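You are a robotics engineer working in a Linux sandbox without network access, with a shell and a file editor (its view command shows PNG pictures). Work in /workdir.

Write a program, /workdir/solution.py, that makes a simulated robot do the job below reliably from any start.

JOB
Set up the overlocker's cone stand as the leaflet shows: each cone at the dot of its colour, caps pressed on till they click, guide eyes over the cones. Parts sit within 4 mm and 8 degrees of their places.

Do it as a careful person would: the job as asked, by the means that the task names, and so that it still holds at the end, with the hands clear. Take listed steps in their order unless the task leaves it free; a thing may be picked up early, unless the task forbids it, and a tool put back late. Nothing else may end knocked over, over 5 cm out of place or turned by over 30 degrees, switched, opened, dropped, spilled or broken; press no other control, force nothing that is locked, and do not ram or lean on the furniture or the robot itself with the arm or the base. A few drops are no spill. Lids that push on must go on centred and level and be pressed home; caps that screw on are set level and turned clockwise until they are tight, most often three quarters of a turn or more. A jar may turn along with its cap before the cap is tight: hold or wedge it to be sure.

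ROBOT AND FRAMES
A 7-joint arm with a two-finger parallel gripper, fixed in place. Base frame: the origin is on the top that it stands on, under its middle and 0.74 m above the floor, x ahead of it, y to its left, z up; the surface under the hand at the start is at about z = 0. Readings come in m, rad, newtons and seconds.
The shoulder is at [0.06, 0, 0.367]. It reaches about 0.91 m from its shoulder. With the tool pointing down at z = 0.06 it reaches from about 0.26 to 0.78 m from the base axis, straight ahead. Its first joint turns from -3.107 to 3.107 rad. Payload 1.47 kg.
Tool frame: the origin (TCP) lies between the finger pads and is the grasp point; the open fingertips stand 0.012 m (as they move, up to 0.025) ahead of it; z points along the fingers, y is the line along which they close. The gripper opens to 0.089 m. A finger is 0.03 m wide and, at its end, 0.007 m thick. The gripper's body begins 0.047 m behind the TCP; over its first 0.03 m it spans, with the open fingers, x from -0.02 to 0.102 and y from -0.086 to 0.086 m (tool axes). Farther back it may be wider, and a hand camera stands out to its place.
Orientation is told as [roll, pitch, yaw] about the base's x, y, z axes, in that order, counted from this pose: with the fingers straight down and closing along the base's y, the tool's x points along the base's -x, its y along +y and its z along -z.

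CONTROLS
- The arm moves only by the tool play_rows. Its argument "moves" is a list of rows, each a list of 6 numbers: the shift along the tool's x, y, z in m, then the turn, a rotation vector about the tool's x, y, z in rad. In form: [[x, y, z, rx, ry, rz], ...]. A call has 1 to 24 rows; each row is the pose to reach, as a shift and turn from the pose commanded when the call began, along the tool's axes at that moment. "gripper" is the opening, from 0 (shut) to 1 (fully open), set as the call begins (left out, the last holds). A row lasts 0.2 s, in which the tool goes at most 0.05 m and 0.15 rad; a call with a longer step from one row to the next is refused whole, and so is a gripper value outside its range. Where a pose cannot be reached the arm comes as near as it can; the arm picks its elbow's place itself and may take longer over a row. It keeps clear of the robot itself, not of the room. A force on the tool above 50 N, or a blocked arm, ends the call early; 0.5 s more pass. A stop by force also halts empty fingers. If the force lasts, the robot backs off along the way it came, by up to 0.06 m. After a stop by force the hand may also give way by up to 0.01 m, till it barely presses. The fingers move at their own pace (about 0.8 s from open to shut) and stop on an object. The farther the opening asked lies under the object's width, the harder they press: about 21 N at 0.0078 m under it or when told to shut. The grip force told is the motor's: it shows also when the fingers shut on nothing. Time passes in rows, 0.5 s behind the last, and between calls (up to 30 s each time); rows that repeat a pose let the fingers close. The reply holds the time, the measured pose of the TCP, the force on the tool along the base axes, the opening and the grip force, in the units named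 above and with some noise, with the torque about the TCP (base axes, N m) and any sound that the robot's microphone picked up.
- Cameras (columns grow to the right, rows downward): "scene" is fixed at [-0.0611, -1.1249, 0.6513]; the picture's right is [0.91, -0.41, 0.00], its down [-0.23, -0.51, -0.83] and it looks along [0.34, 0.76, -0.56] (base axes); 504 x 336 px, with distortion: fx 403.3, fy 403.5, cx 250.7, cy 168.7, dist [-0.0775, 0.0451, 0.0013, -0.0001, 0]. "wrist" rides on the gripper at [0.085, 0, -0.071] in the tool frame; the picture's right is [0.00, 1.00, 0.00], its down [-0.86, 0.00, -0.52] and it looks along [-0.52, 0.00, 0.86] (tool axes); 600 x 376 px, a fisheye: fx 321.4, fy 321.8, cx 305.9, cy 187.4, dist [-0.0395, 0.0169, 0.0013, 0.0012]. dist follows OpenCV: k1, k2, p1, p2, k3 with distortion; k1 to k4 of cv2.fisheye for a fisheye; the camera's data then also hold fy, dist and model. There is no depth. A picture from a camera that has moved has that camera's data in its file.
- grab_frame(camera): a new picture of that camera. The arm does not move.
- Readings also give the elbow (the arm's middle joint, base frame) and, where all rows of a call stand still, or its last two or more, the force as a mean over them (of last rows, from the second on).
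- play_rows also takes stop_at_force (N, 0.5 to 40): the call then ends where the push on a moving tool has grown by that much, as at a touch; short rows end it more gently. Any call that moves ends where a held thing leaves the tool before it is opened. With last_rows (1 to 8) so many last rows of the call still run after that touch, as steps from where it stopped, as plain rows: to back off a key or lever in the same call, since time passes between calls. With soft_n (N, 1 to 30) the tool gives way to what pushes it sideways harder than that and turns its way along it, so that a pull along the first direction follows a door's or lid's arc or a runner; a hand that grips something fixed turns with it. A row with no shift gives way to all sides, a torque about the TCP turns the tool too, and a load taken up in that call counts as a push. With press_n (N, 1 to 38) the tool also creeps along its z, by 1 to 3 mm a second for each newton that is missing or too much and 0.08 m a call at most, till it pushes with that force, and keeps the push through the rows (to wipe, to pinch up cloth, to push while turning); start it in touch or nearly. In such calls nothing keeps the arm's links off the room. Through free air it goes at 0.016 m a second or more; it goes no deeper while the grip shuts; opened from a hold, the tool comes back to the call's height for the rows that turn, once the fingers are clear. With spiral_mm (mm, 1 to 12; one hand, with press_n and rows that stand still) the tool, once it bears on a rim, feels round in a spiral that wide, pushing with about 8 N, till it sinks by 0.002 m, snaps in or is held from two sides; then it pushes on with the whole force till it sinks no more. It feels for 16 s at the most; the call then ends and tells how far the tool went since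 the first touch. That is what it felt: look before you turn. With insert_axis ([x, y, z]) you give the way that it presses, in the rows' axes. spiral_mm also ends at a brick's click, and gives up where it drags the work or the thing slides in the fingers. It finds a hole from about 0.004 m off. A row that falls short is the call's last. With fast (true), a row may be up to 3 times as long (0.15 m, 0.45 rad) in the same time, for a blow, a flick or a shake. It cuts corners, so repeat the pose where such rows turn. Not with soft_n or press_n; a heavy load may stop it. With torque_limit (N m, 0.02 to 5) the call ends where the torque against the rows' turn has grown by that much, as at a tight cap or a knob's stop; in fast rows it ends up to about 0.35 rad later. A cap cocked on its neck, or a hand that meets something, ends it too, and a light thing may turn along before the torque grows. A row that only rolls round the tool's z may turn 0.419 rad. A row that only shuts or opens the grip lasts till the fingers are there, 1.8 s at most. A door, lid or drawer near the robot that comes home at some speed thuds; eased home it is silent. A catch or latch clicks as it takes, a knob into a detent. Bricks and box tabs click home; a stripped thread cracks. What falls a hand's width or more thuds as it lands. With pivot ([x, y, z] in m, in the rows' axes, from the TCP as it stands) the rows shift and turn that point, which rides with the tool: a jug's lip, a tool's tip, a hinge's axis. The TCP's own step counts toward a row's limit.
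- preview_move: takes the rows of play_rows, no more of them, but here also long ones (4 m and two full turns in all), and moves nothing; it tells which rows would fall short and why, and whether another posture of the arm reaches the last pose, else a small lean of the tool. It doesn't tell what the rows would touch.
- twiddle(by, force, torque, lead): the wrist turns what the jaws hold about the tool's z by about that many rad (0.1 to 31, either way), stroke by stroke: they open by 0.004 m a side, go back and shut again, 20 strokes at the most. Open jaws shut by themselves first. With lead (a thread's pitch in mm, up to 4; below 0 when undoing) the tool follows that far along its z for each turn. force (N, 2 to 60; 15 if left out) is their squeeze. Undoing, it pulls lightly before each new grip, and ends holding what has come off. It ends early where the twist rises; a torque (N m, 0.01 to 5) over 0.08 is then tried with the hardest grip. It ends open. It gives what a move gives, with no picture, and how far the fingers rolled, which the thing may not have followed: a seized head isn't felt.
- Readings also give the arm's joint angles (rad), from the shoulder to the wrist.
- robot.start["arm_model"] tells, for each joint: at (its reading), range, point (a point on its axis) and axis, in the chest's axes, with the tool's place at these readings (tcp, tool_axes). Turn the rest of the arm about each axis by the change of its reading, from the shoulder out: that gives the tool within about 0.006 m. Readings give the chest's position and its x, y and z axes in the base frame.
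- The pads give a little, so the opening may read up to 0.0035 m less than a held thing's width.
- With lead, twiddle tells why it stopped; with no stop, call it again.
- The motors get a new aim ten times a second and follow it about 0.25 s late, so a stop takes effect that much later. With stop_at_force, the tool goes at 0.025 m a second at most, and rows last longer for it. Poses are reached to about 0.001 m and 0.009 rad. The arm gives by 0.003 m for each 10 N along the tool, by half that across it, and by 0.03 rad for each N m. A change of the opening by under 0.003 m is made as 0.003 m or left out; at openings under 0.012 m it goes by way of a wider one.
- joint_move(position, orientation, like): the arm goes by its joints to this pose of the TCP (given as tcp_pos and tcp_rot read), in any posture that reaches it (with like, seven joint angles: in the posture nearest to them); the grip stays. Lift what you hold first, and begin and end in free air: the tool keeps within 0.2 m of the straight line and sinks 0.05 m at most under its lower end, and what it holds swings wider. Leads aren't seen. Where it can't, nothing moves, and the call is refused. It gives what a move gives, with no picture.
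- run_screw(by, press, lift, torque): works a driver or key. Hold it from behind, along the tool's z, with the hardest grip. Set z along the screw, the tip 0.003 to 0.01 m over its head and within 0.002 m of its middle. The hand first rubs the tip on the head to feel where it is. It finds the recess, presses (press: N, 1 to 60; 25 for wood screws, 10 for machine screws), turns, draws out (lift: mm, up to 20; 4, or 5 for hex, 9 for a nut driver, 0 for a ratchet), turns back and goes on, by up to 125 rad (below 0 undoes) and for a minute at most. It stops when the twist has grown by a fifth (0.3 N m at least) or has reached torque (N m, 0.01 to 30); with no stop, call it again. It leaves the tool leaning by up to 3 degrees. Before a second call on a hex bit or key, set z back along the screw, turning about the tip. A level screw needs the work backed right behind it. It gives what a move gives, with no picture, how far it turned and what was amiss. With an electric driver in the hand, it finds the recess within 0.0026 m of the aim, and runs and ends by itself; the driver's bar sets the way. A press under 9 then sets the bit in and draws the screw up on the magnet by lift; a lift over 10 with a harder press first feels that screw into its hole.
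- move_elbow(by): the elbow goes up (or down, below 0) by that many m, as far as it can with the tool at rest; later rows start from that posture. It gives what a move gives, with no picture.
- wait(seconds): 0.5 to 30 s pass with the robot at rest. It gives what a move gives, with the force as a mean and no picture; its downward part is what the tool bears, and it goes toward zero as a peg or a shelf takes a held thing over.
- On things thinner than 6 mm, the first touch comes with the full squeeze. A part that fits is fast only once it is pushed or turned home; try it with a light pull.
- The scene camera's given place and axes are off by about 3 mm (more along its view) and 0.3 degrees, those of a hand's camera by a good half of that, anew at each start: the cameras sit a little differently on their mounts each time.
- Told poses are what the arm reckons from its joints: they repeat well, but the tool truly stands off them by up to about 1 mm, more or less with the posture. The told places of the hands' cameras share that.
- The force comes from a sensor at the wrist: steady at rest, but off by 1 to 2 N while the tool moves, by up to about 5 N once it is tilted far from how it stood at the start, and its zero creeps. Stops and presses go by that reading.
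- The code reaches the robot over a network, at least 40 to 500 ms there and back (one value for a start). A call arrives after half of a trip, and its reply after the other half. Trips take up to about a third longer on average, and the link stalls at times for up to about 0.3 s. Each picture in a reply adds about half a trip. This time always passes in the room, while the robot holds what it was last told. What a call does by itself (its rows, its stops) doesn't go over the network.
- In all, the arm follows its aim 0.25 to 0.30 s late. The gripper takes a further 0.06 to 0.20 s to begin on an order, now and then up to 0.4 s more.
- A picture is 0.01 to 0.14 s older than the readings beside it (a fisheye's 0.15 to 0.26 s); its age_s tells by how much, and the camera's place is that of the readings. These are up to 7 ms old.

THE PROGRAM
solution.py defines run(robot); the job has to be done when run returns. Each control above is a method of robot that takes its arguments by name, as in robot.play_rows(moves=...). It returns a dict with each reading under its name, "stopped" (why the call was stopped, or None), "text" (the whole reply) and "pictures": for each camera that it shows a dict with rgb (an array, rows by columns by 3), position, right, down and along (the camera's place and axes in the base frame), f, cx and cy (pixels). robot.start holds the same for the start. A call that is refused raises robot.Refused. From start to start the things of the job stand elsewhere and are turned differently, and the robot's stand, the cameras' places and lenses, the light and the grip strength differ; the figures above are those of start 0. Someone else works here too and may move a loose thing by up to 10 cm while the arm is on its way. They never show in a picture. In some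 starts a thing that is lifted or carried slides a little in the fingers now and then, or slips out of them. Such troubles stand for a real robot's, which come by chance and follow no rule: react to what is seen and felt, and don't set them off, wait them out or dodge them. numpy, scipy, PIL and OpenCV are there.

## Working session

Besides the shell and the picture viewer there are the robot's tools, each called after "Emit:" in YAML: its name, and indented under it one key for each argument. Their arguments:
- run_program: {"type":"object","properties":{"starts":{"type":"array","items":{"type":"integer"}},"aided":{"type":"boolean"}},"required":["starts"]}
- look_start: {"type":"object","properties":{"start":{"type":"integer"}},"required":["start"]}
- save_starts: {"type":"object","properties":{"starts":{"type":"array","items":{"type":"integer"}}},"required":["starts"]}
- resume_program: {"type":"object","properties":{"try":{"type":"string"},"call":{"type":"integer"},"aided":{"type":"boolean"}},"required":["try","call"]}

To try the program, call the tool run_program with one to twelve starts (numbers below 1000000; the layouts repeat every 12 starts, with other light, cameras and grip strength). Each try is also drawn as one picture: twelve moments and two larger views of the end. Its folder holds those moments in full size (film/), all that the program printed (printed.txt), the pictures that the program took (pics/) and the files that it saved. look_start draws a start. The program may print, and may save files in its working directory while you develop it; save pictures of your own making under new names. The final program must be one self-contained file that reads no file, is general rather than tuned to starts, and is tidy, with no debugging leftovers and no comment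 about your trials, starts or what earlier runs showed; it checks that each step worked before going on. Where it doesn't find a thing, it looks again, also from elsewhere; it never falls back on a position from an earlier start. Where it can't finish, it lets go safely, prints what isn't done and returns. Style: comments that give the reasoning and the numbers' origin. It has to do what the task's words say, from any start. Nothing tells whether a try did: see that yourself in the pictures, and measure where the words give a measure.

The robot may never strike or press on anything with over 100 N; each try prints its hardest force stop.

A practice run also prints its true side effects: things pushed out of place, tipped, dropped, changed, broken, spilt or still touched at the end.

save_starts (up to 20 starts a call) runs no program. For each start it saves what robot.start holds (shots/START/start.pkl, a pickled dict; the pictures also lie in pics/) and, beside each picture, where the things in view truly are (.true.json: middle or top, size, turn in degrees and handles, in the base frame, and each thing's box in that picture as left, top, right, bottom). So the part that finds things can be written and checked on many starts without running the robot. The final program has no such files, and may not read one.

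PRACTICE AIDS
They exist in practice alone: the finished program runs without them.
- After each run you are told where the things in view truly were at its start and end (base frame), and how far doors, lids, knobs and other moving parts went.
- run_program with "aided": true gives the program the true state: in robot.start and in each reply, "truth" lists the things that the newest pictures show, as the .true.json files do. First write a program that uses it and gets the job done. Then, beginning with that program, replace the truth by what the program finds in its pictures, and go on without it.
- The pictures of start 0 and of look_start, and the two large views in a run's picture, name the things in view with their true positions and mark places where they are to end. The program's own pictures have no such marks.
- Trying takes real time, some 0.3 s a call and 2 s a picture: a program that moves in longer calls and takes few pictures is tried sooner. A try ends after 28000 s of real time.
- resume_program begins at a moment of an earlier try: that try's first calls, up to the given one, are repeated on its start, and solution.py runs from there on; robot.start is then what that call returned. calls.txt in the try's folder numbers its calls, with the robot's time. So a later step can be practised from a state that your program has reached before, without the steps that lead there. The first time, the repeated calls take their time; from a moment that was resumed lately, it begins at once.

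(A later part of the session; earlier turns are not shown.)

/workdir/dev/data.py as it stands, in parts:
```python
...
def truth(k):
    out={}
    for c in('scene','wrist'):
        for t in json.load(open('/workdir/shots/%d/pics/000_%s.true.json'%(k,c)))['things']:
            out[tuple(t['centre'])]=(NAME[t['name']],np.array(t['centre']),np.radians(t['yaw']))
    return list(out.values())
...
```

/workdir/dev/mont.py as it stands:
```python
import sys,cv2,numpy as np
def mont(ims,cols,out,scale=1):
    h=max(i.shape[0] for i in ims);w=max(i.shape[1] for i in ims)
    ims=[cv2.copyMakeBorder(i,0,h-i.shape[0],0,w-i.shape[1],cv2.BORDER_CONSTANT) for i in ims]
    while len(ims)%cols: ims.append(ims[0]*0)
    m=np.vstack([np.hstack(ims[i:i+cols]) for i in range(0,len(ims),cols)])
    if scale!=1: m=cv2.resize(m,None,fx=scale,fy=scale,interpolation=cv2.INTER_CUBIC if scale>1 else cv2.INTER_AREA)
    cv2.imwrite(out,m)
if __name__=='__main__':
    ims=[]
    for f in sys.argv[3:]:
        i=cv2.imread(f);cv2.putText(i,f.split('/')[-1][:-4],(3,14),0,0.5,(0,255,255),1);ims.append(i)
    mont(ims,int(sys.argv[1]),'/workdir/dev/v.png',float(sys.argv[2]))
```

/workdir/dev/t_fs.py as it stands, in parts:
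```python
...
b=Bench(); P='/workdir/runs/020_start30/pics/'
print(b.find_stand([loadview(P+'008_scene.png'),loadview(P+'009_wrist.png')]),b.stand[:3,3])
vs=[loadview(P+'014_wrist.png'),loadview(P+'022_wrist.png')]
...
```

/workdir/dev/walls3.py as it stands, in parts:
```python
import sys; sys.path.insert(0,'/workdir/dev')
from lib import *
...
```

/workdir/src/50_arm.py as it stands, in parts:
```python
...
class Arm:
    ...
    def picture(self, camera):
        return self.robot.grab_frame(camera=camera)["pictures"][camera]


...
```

Emit:
run_program:
  starts: [77,72]
  aided: true

```text
start 77: the program ran to its end; ended at 389 s after 195 calls; force stops 0; side effects: none; picture: runs/029_start77/film.png
truly, at the start (base frame, m): felt pad middle [0.59, 0.292, 0.004], turned -145.0 degrees; cone holder middle [0.515, 0.345, 0.019], turned -121.0 degrees; thread cone middle [0.341, -0.093, 0.038], turned -136.0 degrees; felt pad middle [0.25, 0.035, 0.004], turned -142.0 degrees; cone holder middle [0.224, 0.166, 0.019], turned -123.0 degrees; thread cone middle [0.295, -0.158, 0.038], turned -165.0 degrees; felt pad middle [0.638, 0.391, 0.004], turned -134.0 degrees; cone holder middle [0.492, 0.46, 0.019], turned -159.0 degrees; thread cone middle [0.695, 0.17, 0.038], turned -106.0 degrees; felt pad middle [0.232, -0.048, 0.004], turned -130.0 degrees; cone holder middle [0.157, -0.064, 0.019], turned -126.0 degrees; thread cone middle [0.749, 0.257, 0.038], turned -118.0 degrees; mast middle [0.224, -0.211, 0.106], turned -149.0 degrees; thread guide bar middle [0.374, 0.258, 0.009], turned -132.0 degrees; cone cap middle [0.583, 0.467, 0.01], turned -153.0 degrees; cone cap middle [0.74, 0.464, 0.01], turned -122.0 degrees
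truly, at the end (base frame, m): felt pad middle [0.59, 0.292, 0.004], turned -145.0 degrees; cone holder middle [0.515, 0.345, 0.019], turned -121.0 degrees; thread cone middle [0.341, -0.093, 0.038], turned -136.0 degrees; felt pad middle [0.25, 0.035, 0.004], turned -142.0 degrees; cone holder middle [0.224, 0.166, 0.019], turned -123.0 degrees; thread cone middle [0.295, -0.158, 0.038], turned -165.0 degrees; felt pad middle [0.638, 0.391, 0.004], turned -134.0 degrees; cone holder middle [0.492, 0.46, 0.019], turned -159.0 degrees; thread cone middle [0.695, 0.17, 0.038], turned -106.0 degrees; felt pad middle [0.232, -0.048, 0.004], turned -130.0 degrees; cone holder middle [0.157, -0.064, 0.019], turned -126.0 degrees; thread cone middle [0.749, 0.257, 0.038], turned -118.0 degrees; mast middle [0.51, 0.097, 0.046], turned -45.0 degrees; thread guide bar middle [0.374, 0.258, 0.009], turned -132.0 degrees; cone cap middle [0.583, 0.467, 0.01], turned -153.0 degrees; cone cap middle [0.74, 0.464, 0.01], turned -122.0 degrees

start 72: the program ran to its end; ended at 273 s after 154 calls; force stops 0; side effects: none; picture: runs/029_start72/film.png
truly, at the start (base frame, m): felt pad middle [0.31, -0.124, 0.004], turned -84.0 degrees; cone holder middle [0.196, -0.13, 0.019], turned -74.0 degrees; thread cone middle [0.434, -0.571, 0.038], turned -67.0 degrees; felt pad middle [0.256, -0.56, 0.004], turned -80.0 degrees; cone holder middle [0.189, -0.51, 0.019], turned -78.0 degrees; thread cone middle [0.423, -0.684, 0.038], turned -102.0 degrees; felt pad middle [0.253, -0.017, 0.004], turned -67.0 degrees; cone holder middle [0.121, -0.15, 0.019], turned -77.0 degrees; thread cone middle [0.444, -0.154, 0.038], turned -120.0 degrees; felt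 pad middle [0.296, -0.681, 0.004], turned -91.0 degrees; cone holder middle [0.12, -0.607, 0.019], turned -57.0 degrees; thread cone middle [0.457, -0.027, 0.038], turned -72.0 degrees; mast middle [0.172, -0.709, 0.106], turned -91.0 degrees; thread guide bar middle [0.126, -0.343, 0.009], turned -113.0 degrees; cone cap middle [0.177, -0.034, 0.01], turned -94.0 degrees; cone cap middle [0.251, 0.059, 0.01], turned -61.0 degrees
truly, at the end (base frame, m): felt pad middle [0.31, -0.124, 0.004], turned -84.0 degrees; cone holder middle [0.196, -0.13, 0.019], turned -74.0 degrees; thread cone middle [0.434, -0.571, 0.038], turned -67.0 degrees; felt pad middle [0.256, -0.56, 0.004], turned -80.0 degrees; cone holder middle [0.189, -0.51, 0.019], turned -78.0 degrees; thread cone middle [0.423, -0.684, 0.038], turned -102.0 degrees; felt pad middle [0.253, -0.017, 0.004], turned -67.0 degrees; cone holder middle [0.121, -0.15, 0.019], turned -77.0 degrees; thread cone middle [0.444, -0.154, 0.038], turned -120.0 degrees; felt pad middle [0.296, -0.681, 0.004], turned -91.0 degrees; cone holder middle [0.12, -0.607, 0.019], turned -57.0 degrees; thread cone middle [0.457, -0.027, 0.038], turned -72.0 degrees; mast middle [0.317, -0.392, 0.019], turned -9.0 degrees; thread guide bar middle [0.126, -0.343, 0.009], turned -113.0 degrees; cone cap middle [0.177, -0.034, 0.01], turned -94.0 degrees; cone cap middle [0.251, 0.059, 0.01], turned -61.0 degrees
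```

```bash
cd /workdir && for k in 77 72; do grep -E '^RESULT|Setback|Error' runs/029_start$k/log.txt | cut -c1-150; echo; done;  grep -vE 'preview|grab|elbow' runs/029_start72/log.txt | grep -B22 -m1 Traceback | sed -e "s/{'stop_at_force': \([0-9.]*\)}/SF\1/" -e 's/ q \[[^]]*\]//' -e 's/stopped in row \([0-9]*\): the force.*/STOP \1/' | cut -c1-200
```

```text
RESULT mast 0 True 1 [-0.066   0.7419  0.78  ] True
RESULT mast 1.5 True 4 [0.5544 1.5467 0.387 ] True
RESULT mast 1.5 True 0 [0.699  2.0077 0.28  ] True
RESULT mast 2.5 True 5 [0.1763 1.5594 0.0887] True
RESULT mast 2.5 True 0 [-0.6483  2.3319 -0.015 ] True
RESULT mast 2.5 True 0 [-1.756   1.9152  0.0763] True
RESULT mast 3.5 True 30 [ 2.0962 -6.3258 -0.7293] True
RESULT mast 3.5 True 0 [-4.215   1.4862 -0.8976] True
    raise Setback("the part is not to be seen in its place")
<run_path>.Setback: the part is not to be seen in its place

RESULT mast 0 True 0 [ 0.087  -0.7012 -0.4487] True
RESULT mast 1.5 True 0 [ 0.6928 -1.2412 -0.2533] True
RESULT mast 1.5 True 0 [ 0.8015  0.9794 -0.4589] True
RESULT mast 2.5 True 3 [ 1.5335 -2.4107  4.2635] True
RESULT mast 2.5 True 14 [ 1.2697  4.7598 -1.2558] True
RESULT mast 2.5 True 0 [-2.1721  1.2413 -1.7558] True
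RESULT mast 3.5 True 0 [ 1.235  -2.7123 -2.4558] True
RESULT mast 3.5 True 0 [-2.7671  1.9098 -2.3558] True
    raise Setback("the part is not to be seen in its place")
<run_path>.Setback: the part is not to be seen in its place

sight stand support 0.95 seen 0.73 [-0.0812 -0.0179  0.3818  0.0439 -1.4089 -0.2569]
  140 play_rows 5  249.2 [0.3407, -0.3461, 0.2541] [0.004, 0.196, 1.567] F [-0.23, 0.1, -0.6] w 0.0099 27.7  
== place mast [ 0.3401 -0.3485  0.0142] [-0.8905  0.4453  0.2015 -0.6828 -0.1958 -0.002 ] foot 0.014199750876876416
  141 play_rows 1  250.2 [0.3383, -0.3437, 0.2538] [0.004, 0.196, 1.567] F [0.0, -0.1, -0.8] w 0.0099 28.0  
  142 play_rows 14 SF3.0 253.7 [0.3379, -0.3433, 0.2268] [0.005, 0.196, 1.567] F [-0.2, 0.1, -0.5] w 0.0099 28.0  
  143 play_rows 12 SF3.0 256.3 [0.3379, -0.3442, 0.1991] [0.005, 0.196, 1.567] F [-0.4, 0.0, 0.1] w 0.0099 27.9 STOP 10
foot [ 0.1761  0.0157 -2.3558]
RESULT mast 3.5 True 0 [-2.7671  1.9098 -2.3558] True
  144 play_rows 12  259.4 [0.3374, -0.3436, 0.2534] [0.004, 0.196, 1.567] F [-0.1, 0.1, -0.9] w 0.0099 28.2  
sight stand support 0.94 seen 0.74 [ 0.0088  0.2198  0.2578 -0.6016 -1.961   0.1495]
  147 play_rows 5  261.8 [0.3396, -0.3458, 0.253] [0.004, 0.196, 1.567] F [0.27, 0.07, -0.87] w 0.0099 28.0  
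== place mast [ 0.34   -0.3483  0.0142] [-0.8902  0.4451  0.2015 -0.683  -0.1958 -0.002 ] foot 0.014199750876876416
sight stand support 0.94 seen 0.74 [ 0.3784 -0.4188  0.0358  0.4077 -0.8595 -0.1032]
pin off [ 0.336  -0.4315 -0.0065]
  149 play_rows 1  263.3 [0.3396, -0.3458, 0.253] [0.004, 0.196, 1.567] F [0.3, 0.2, -1.0] w 0.0099 28.3  
  150 play_rows 13 SF3.0 266.6 [0.3402, -0.3458, 0.227] [0.005, 0.196, 1.567] F [-0.3, -0.1, -0.8] w 0.0099 28.0  
  151 play_rows 12 SF3.0 269.2 [0.3398, -0.3464, 0.1991] [0.005, 0.196, 1.567] F [-0.1, -0.3, -0.2] w 0.0099 27.7 STOP 9
foot [-1.1687 -0.0475 -2.3558]
  152 play_rows 2 {'gripper': 0.2} 270.7 [0.3399, -0.3463, 0.199] [-0.002, 0.2, 1.567] F [-0.03, -0.2, -0.33] w 0.018 0.2  
  153 play_rows 5  272.4 [0.3395, -0.3464, 0.259] [0.002, 0.197, 1.567] F [-0.17, 0.04, -0.47] w 0.018 0.1  
sight stand support 0.91 seen 0.69 [-0.1111 -0.0066  0.2115  0.4272  0.2779 -0.5026]
seated ('mast', None) support 0.21 seen 0.83 [-0.3441  1.2796 -0.0384] 0.0142797491274569
Traceback (most recent call last):
```

```bash
cd /workdir && grep -vE 'preview|grab|elbow|sight' runs/029_start72/log.txt | awk '/^RESULT/{n++} n>=3&&n<=4{print}' | sed -e "s/{'stop_at_force': \([0-9.]*\)}/SF\1/" -e 's/ q \[[^]]*\]//' -e 's/stopped in row \([0-9]*\): the force.*/STOP \1/' -e 's/play_rows//' | grep -vE '^ +[0-9]+  3  ' | cut -c1-130; python3 - <<'EOF'
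import json
for k in (72,77):
  for l in open(f'/workdir/runs/029_start{k}/truth.jsonl'):
    d=json.loads(l)
    for x in d['truth']:
        if x['name']=='mast' and d['n']>25: print(k,d['n'],{a:b for a,b in x.items() if a not in('name','box')})
EOF
```

```text
RESULT mast 1.5 True 0 [ 0.8015  0.9794 -0.4589] True
  72  12  135.9 [0.341, -0.3453, 0.2535] [-0.002, 0.194, 1.569] F [-0.4, 0.2, -0.7] w 0.0099 27.6  
  75  5  138.2 [0.3402, -0.3458, 0.253] [-0.002, 0.194, 1.569] F [-0.39, 0.28, -0.67] w 0.0099 27.8  
== place mast [ 0.3401 -0.3483  0.0142] [-0.8902  0.4452  0.2015 -0.6823 -0.1958 -0.002 ] foot 0.014199750876876416
  76  1  139.2 [0.3431, -0.3473, 0.2536] [-0.002, 0.194, 1.569] F [-0.1, -0.5, -0.5] w 0.0099 27.4  
  77  14 SF3.0 142.6 [0.3426, -0.347, 0.2329] [-0.002, 0.192, 1.569] F [0.0, 0.0, -0.1] w 0.0099 27.5 STOP 14
foot [ 0.8454  0.4809 31.4368]
  78  6 SF3.0 144.1 [0.3427, -0.347, 0.2329] [0.0, 0.192, 1.569] F [-0.1, 0.2, 0.1] w 0.0099 27.6 STOP 4
peck [0.5771 0.4814] 0.0
  80  6 SF8 147.7 [0.3422, -0.3481, 0.2332] [0.0, 0.192, 1.569] F [-0.5, 0.0, -0.2] w 0.0099 28.2 STOP 6
peck [ 0.0771 -0.6186] 0.2999999999999947
  82  6 SF8 150.9 [0.3421, -0.3473, 0.2309] [0.003, 0.192, 1.569] F [-1.7, 1.1, 6.9] w 0.0099 27.9  
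peck [-0.5753  0.1823] -2.0000000000000018
  84  3 SF8 153.6 [0.3435, -0.347, 0.2277] [0.007, 0.195, 1.569] F [-2.8, 0.5, 0.0] w 0.0099 27.7  
  85  12 SF3.0 155.7 [0.3434, -0.3479, 0.2074] [0.01, 0.199, 1.569] F [-3.0, -0.4, -0.9] w 0.0099 27.5 STOP 7
foot [-0.5665 -1.725   5.9572]
  86  6 SF3.0 157.6 [0.3435, -0.3476, 0.2057] [0.012, 0.2, 1.569] F [-2.7, -0.6, -0.1] w 0.0099 28.3 STOP 6
RESULT mast 2.5 True 3 [ 1.5335 -2.4107  4.2635] True
  87  11  160.5 [0.3443, -0.3474, 0.2531] [-0.005, 0.201, 1.565] F [-0.1, -0.1, -0.7] w 0.0099 27.8  
  90  5  162.9 [0.3401, -0.3462, 0.2528] [0.0, 0.194, 1.576] F [-0.05, -0.04, -0.84] w 0.0099 27.5  
== place mast [ 0.34   -0.3486  0.0142] [-0.8907  0.4454  0.2015 -0.6822 -0.1958 -0.002 ] foot 0.014199750876876416
  91  1  163.8 [0.3393, -0.3441, 0.2528] [0.0, 0.194, 1.576] F [-0.2, -0.1, -0.5] w 0.0099 27.9  
  92  14 SF3.0 167.2 [0.3394, -0.3441, 0.2329] [0.0, 0.194, 1.576] F [-0.4, 0.0, -0.1] w 0.0099 28.0 STOP 14
foot [ 0.6543  0.2191 31.4393]
  93  6 SF3.0 168.7 [0.3389, -0.3436, 0.2329] [0.0, 0.194, 1.576] F [-0.1, 0.0, 0.1] w 0.0099 27.7 STOP 4
peck [0.1543 0.7191] 0.0
  95  6 SF8 172.1 [0.3385, -0.3452, 0.233] [0.0, 0.194, 1.576] F [-0.5, -0.2, -0.2] w 0.0099 28.2 STOP 6
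peck [-0.2457 -0.8809] 0.10000000000001674
  97  6 SF8 175.3 [0.3404, -0.3445, 0.2328] [0.002, 0.194, 1.576] F [-0.4, -0.1, 0.2] w 0.0099 28.4 STOP 6
peck [ 1.2861 -0.1829] -0.09999999999998899
  99  6 SF8 178.6 [0.3375, -0.3437, 0.2327] [0.002, 0.192, 1.576] F [-0.5, -0.3, -0.2] w 0.0099 28.1 STOP 6
peck [-1.6159  0.9917] -0.20000000000000573
  101  6 SF8 182.1 [0.3397, -0.3435, 0.2329] [0.002, 0.194, 1.576] F [-0.3, -0.4, 0.0] w 0.0099 28.0 STOP 6
peck [0.5861 0.8171] 0.0
  103  6 SF8 185.5 [0.3373, -0.3455, 0.2329] [0.0, 0.194, 1.576] F [-0.2, 0.0, 0.1] w 0.0099 27.7 STOP 6
peck [-1.4457 -1.1809] 0.0
  105  6 SF8 188.8 [0.3395, -0.3468, 0.2324] [0.0, 0.194, 1.576] F [0.2, 0.0, 0.2] w 0.0099 27.6 STOP 6
peck [ 0.7543 -2.4809] -0.5000000000000004
  107  6 SF8 192.3 [0.3387, -0.3434, 0.2328] [0.002, 0.194, 1.576] F [-0.1, -0.2, 0.1] w 0.0099 27.9 STOP 6
peck [-0.4139  0.9171] -0.09999999999998899
  109  6 SF8 195.6 [0.3379, -0.3473, 0.2325] [0.0, 0.194, 1.576] F [-0.3, 0.0, 0.2] w 0.0099 27.7 STOP 6
peck [-0.8457 -2.9809] -0.3999999999999837
  111  6 SF8 199.1 [0.3413, -0.3451, 0.2327] [0.002, 0.194, 1.576] F [-0.3, -0.3, 0.2] w 0.0099 27.6 STOP 6
peck [ 2.1861 -0.7829] -0.20000000000000573
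  113  6 SF8 202.4 [0.3364, -0.3456, 0.2325] [0.0, 0.194, 1.576] F [-0.1, -0.2, 0.0] w 0.0099 28.4 STOP 6
peck [-2.3457 -1.2809] -0.3999999999999837
  115  6 SF8 205.9 [0.3398, -0.3433, 0.2326] [0.002, 0.194, 1.576] F [-0.1, -0.2, 0.3] w 0.0099 28.0 STOP 6
peck [0.6861 1.0171] -0.2999999999999947
  117  6 SF8 209.4 [0.3385, -0.3421, 0.2323] [0.003, 0.193, 1.567] F [0.2, 0.3, -0.4] w 0.0099 28.2 STOP 6
peck [-0.8152  2.4053] -0.5999999999999894
  119  6 SF8 212.9 [0.3415, -0.3457, 0.2324] [0.004, 0.197, 1.568] F [-0.1, -0.5, 0.0] w 0.0099 27.7 STOP 6
peck [ 2.0004 -1.9433] -0.5000000000000004
  121  6 SF8 216.1 [0.3414, -0.3414, 0.2269] [0.005, 0.196, 1.567] F [0.0, 0.1, -0.7] w 0.0099 28.0  
  122  12 SF3.0 218.7 [0.3419, -0.3415, 0.2002] [0.005, 0.196, 1.567] F [-0.2, 0.0, -0.5] w 0.0099 27.8 STOP 9
foot [ 2.2144  2.4451 -1.2558]
72 27 {'centre': [0.172, -0.709, 0.106], 'size': [0.01, 0.01, 0.2], 'yaw': -91.0, 'tilt': 0, 'foot_top_z': [0.006, 0.206]}
72 30 {'centre': [0.172, -0.709, 0.106], 'size': [0.01, 0.01, 0.2], 'yaw': -91.0, 'tilt': 0, 'foot_top_z': [0.006, 0.206]}
72 33 {'centre': [0.172, -0.709, 0.106], 'size': [0.01, 0.01, 0.2], 'yaw': -91.0, 'tilt': 0, 'foot_top_z': [0.006, 0.206]}
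72 37 {'centre': [0.172, -0.709, 0.106], 'size': [0.01, 0.01, 0.2], 'yaw': -91.0, 'tilt': 0, 'foot_top_z': [0.006, 0.206]}
72 43 {'centre': [0.172, -0.709, 0.106], 'size': [0.01, 0.01, 0.2], 'yaw': -91.0, 'tilt': 0, 'foot_top_z': [0.006, 0.206]}
72 58 {'centre': [0.341, -0.35, 0.166], 'size': [0.01, 0.01, 0.2], 'yaw': -90.0, 'tilt': 0, 'foot_top_z': [0.066, 0.266]}
72 66 {'centre': [0.342, -0.35, 0.166], 'size': [0.01, 0.01, 0.2], 'yaw': -90.0, 'tilt': 0, 'foot_top_z': [0.066, 0.266]}
72 73 {'centre': [0.342, -0.349, 0.166], 'size': [0.01, 0.01, 0.2], 'yaw': -90.0, 'tilt': 1, 'foot_top_z': [0.066, 0.266]}
72 88 {'centre': [0.346, -0.35, 0.166], 'size': [0.01, 0.01, 0.2], 'yaw': -90.0, 'tilt': 0, 'foot_top_z': [0.066, 0.266]}
72 124 {'centre': [0.342, -0.338, 0.167], 'size': [0.01, 0.01, 0.2], 'yaw': -90.0, 'tilt': 5, 'foot_top_z': [0.067, 0.267]}
72 131 {'centre': [0.339, -0.34, 0.168], 'size': [0.01, 0.01, 0.2], 'yaw': -90.0, 'tilt': 6, 'foot_top_z': [0.068, 0.268]}
72 138 {'centre': [0.343, -0.342, 0.168], 'size': [0.01, 0.01, 0.2], 'yaw': -90.0, 'tilt': 8, 'foot_top_z': [0.068, 0.267]}
72 145 {'centre': [0.338, -0.337, 0.168], 'size': [0.01, 0.01, 0.2], 'yaw': -90.0, 'tilt': 8, 'foot_top_z': [0.068, 0.267]}
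72 148 {'centre': [0.34, -0.339, 0.168], 'size': [0.01, 0.01, 0.2], 'yaw': -90.0, 'tilt': 8, 'foot_top_z': [0.068, 0.267]}
72 154 {'centre': [0.317, -0.392, 0.019], 'size': [0.01, 0.01, 0.2], 'yaw': -9.0, 'tilt': 90, 'foot_top_z': [0.014, 0.024]}
77 27 {'centre': [0.224, -0.211, 0.106], 'size': [0.01, 0.01, 0.2], 'yaw': -149.0, 'tilt': 0, 'foot_top_z': [0.006, 0.206]}
77 30 {'centre': [0.224, -0.211, 0.106], 'size': [0.01, 0.01, 0.2], 'yaw': -149.0, 'tilt': 0, 'foot_top_z': [0.006, 0.206]}
77 36 {'centre': [0.224, -0.211, 0.106], 'size': [0.01, 0.01, 0.2], 'yaw': -149.0, 'tilt': 0, 'foot_top_z': [0.006, 0.206]}
77 39 {'centre': [0.224, -0.211, 0.106], 'size': [0.01, 0.01, 0.2], 'yaw': -149.0, 'tilt': 0, 'foot_top_z': [0.006, 0.206]}
77 55 {'centre': [0.488, 0.075, 0.165], 'size': [0.01, 0.01, 0.2], 'yaw': -45.0, 'tilt': 0, 'foot_top_z': [0.065, 0.265]}
77 71 {'centre': [0.489, 0.076, 0.166], 'size': [0.01, 0.01, 0.2], 'yaw': -45.0, 'tilt': 0, 'foot_top_z': [0.066, 0.266]}
77 79 {'centre': [0.489, 0.075, 0.166], 'size': [0.01, 0.01, 0.2], 'yaw': -45.0, 'tilt': 0, 'foot_top_z': [0.066, 0.266]}
77 97 {'centre': [0.49, 0.075, 0.165], 'size': [0.01, 0.01, 0.2], 'yaw': -45.0, 'tilt': 1, 'foot_top_z': [0.065, 0.265]}
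77 104 {'centre': [0.487, 0.077, 0.166], 'size': [0.01, 0.01, 0.2], 'yaw': -45.0, 'tilt': 0, 'foot_top_z': [0.066, 0.266]}
77 111 {'centre': [0.486, 0.077, 0.167], 'size': [0.01, 0.01, 0.2], 'yaw': -45.0, 'tilt': 1, 'foot_top_z': [0.067, 0.267]}
77 179 {'centre': [0.485, 0.063, 0.167], 'size': [0.01, 0.01, 0.2], 'yaw': -45.0, 'tilt': 4, 'foot_top_z': [0.066, 0.267]}
77 186 {'centre': [0.481, 0.071, 0.167], 'size': [0.01, 0.01, 0.2], 'yaw': -45.0, 'tilt': 6, 'foot_top_z': [0.067, 0.267]}
77 189 {'centre': [0.483, 0.07, 0.167], 'size': [0.01, 0.01, 0.2], 'yaw': -45.0, 'tilt': 6, 'foot_top_z': [0.067, 0.267]}
77 195 {'centre': [0.51, 0.097, 0.046], 'size': [0.01, 0.01, 0.2], 'yaw': -45.0, 'tilt': 106, 'foot_top_z': [0.014, 0.079]}
```

```bash
cd /workdir && cat > dev/mastpics.py <<'EOF'
import sys,re; sys.path.insert(0,'/workdir/dev')
from lib import *
ims=[]
for r in sorted(glob.glob('runs/027_*'))+['runs/028_start70']:
    L=open(r+'/log.txt').read().split('\n')
    idx=[i for i,l in enumerate(L) if l.startswith('== place mast')]
    if not idx: continue
    n=int(L[idx[0]+1].split()[0])
    pics=[int(l.split()[0]) for l in L if 'grab_frame' in l]
    f=sorted(glob.glob(r+'/pics/*_*.png')); f=[x for x in f if x.endswith(('wrist.png','scene.png'))]
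    k=pics.index(n)
    f=[x for x in f if not os.path.basename(x).startswith('000')]
    im=cv2.imread(f[k]); ims.append(cv2.resize(im[60:360,206:406],None,fx=1.5,fy=1.5,interpolation=cv2.INTER_CUBIC)); print(r[5:],os.path.basename(f[k]),n,end='; ')
cv2.imwrite('dev/o.png',np.vstack([np.hstack(ims[:6]),np.hstack(ims[6:12])]))
EOF
python3 dev/mastpics.py
```

```text
027_start24 675_wrist.png 620; 027_start71 463_wrist.png 417; 027_start72 456_wrist.png 408; 027_start73 480_wrist.png 432; 027_start74 507_wrist.png 457; 027_start75 587_wrist.png 534; 027_start76 435_wrist.png 390; 027_start77 444_wrist.png 395; 027_start78 435_wrist.png 386; 027_start79 463_wrist.png 414; 027_start80 430_wrist.png 384; 028_start70 499_wrist.png 447; 
```

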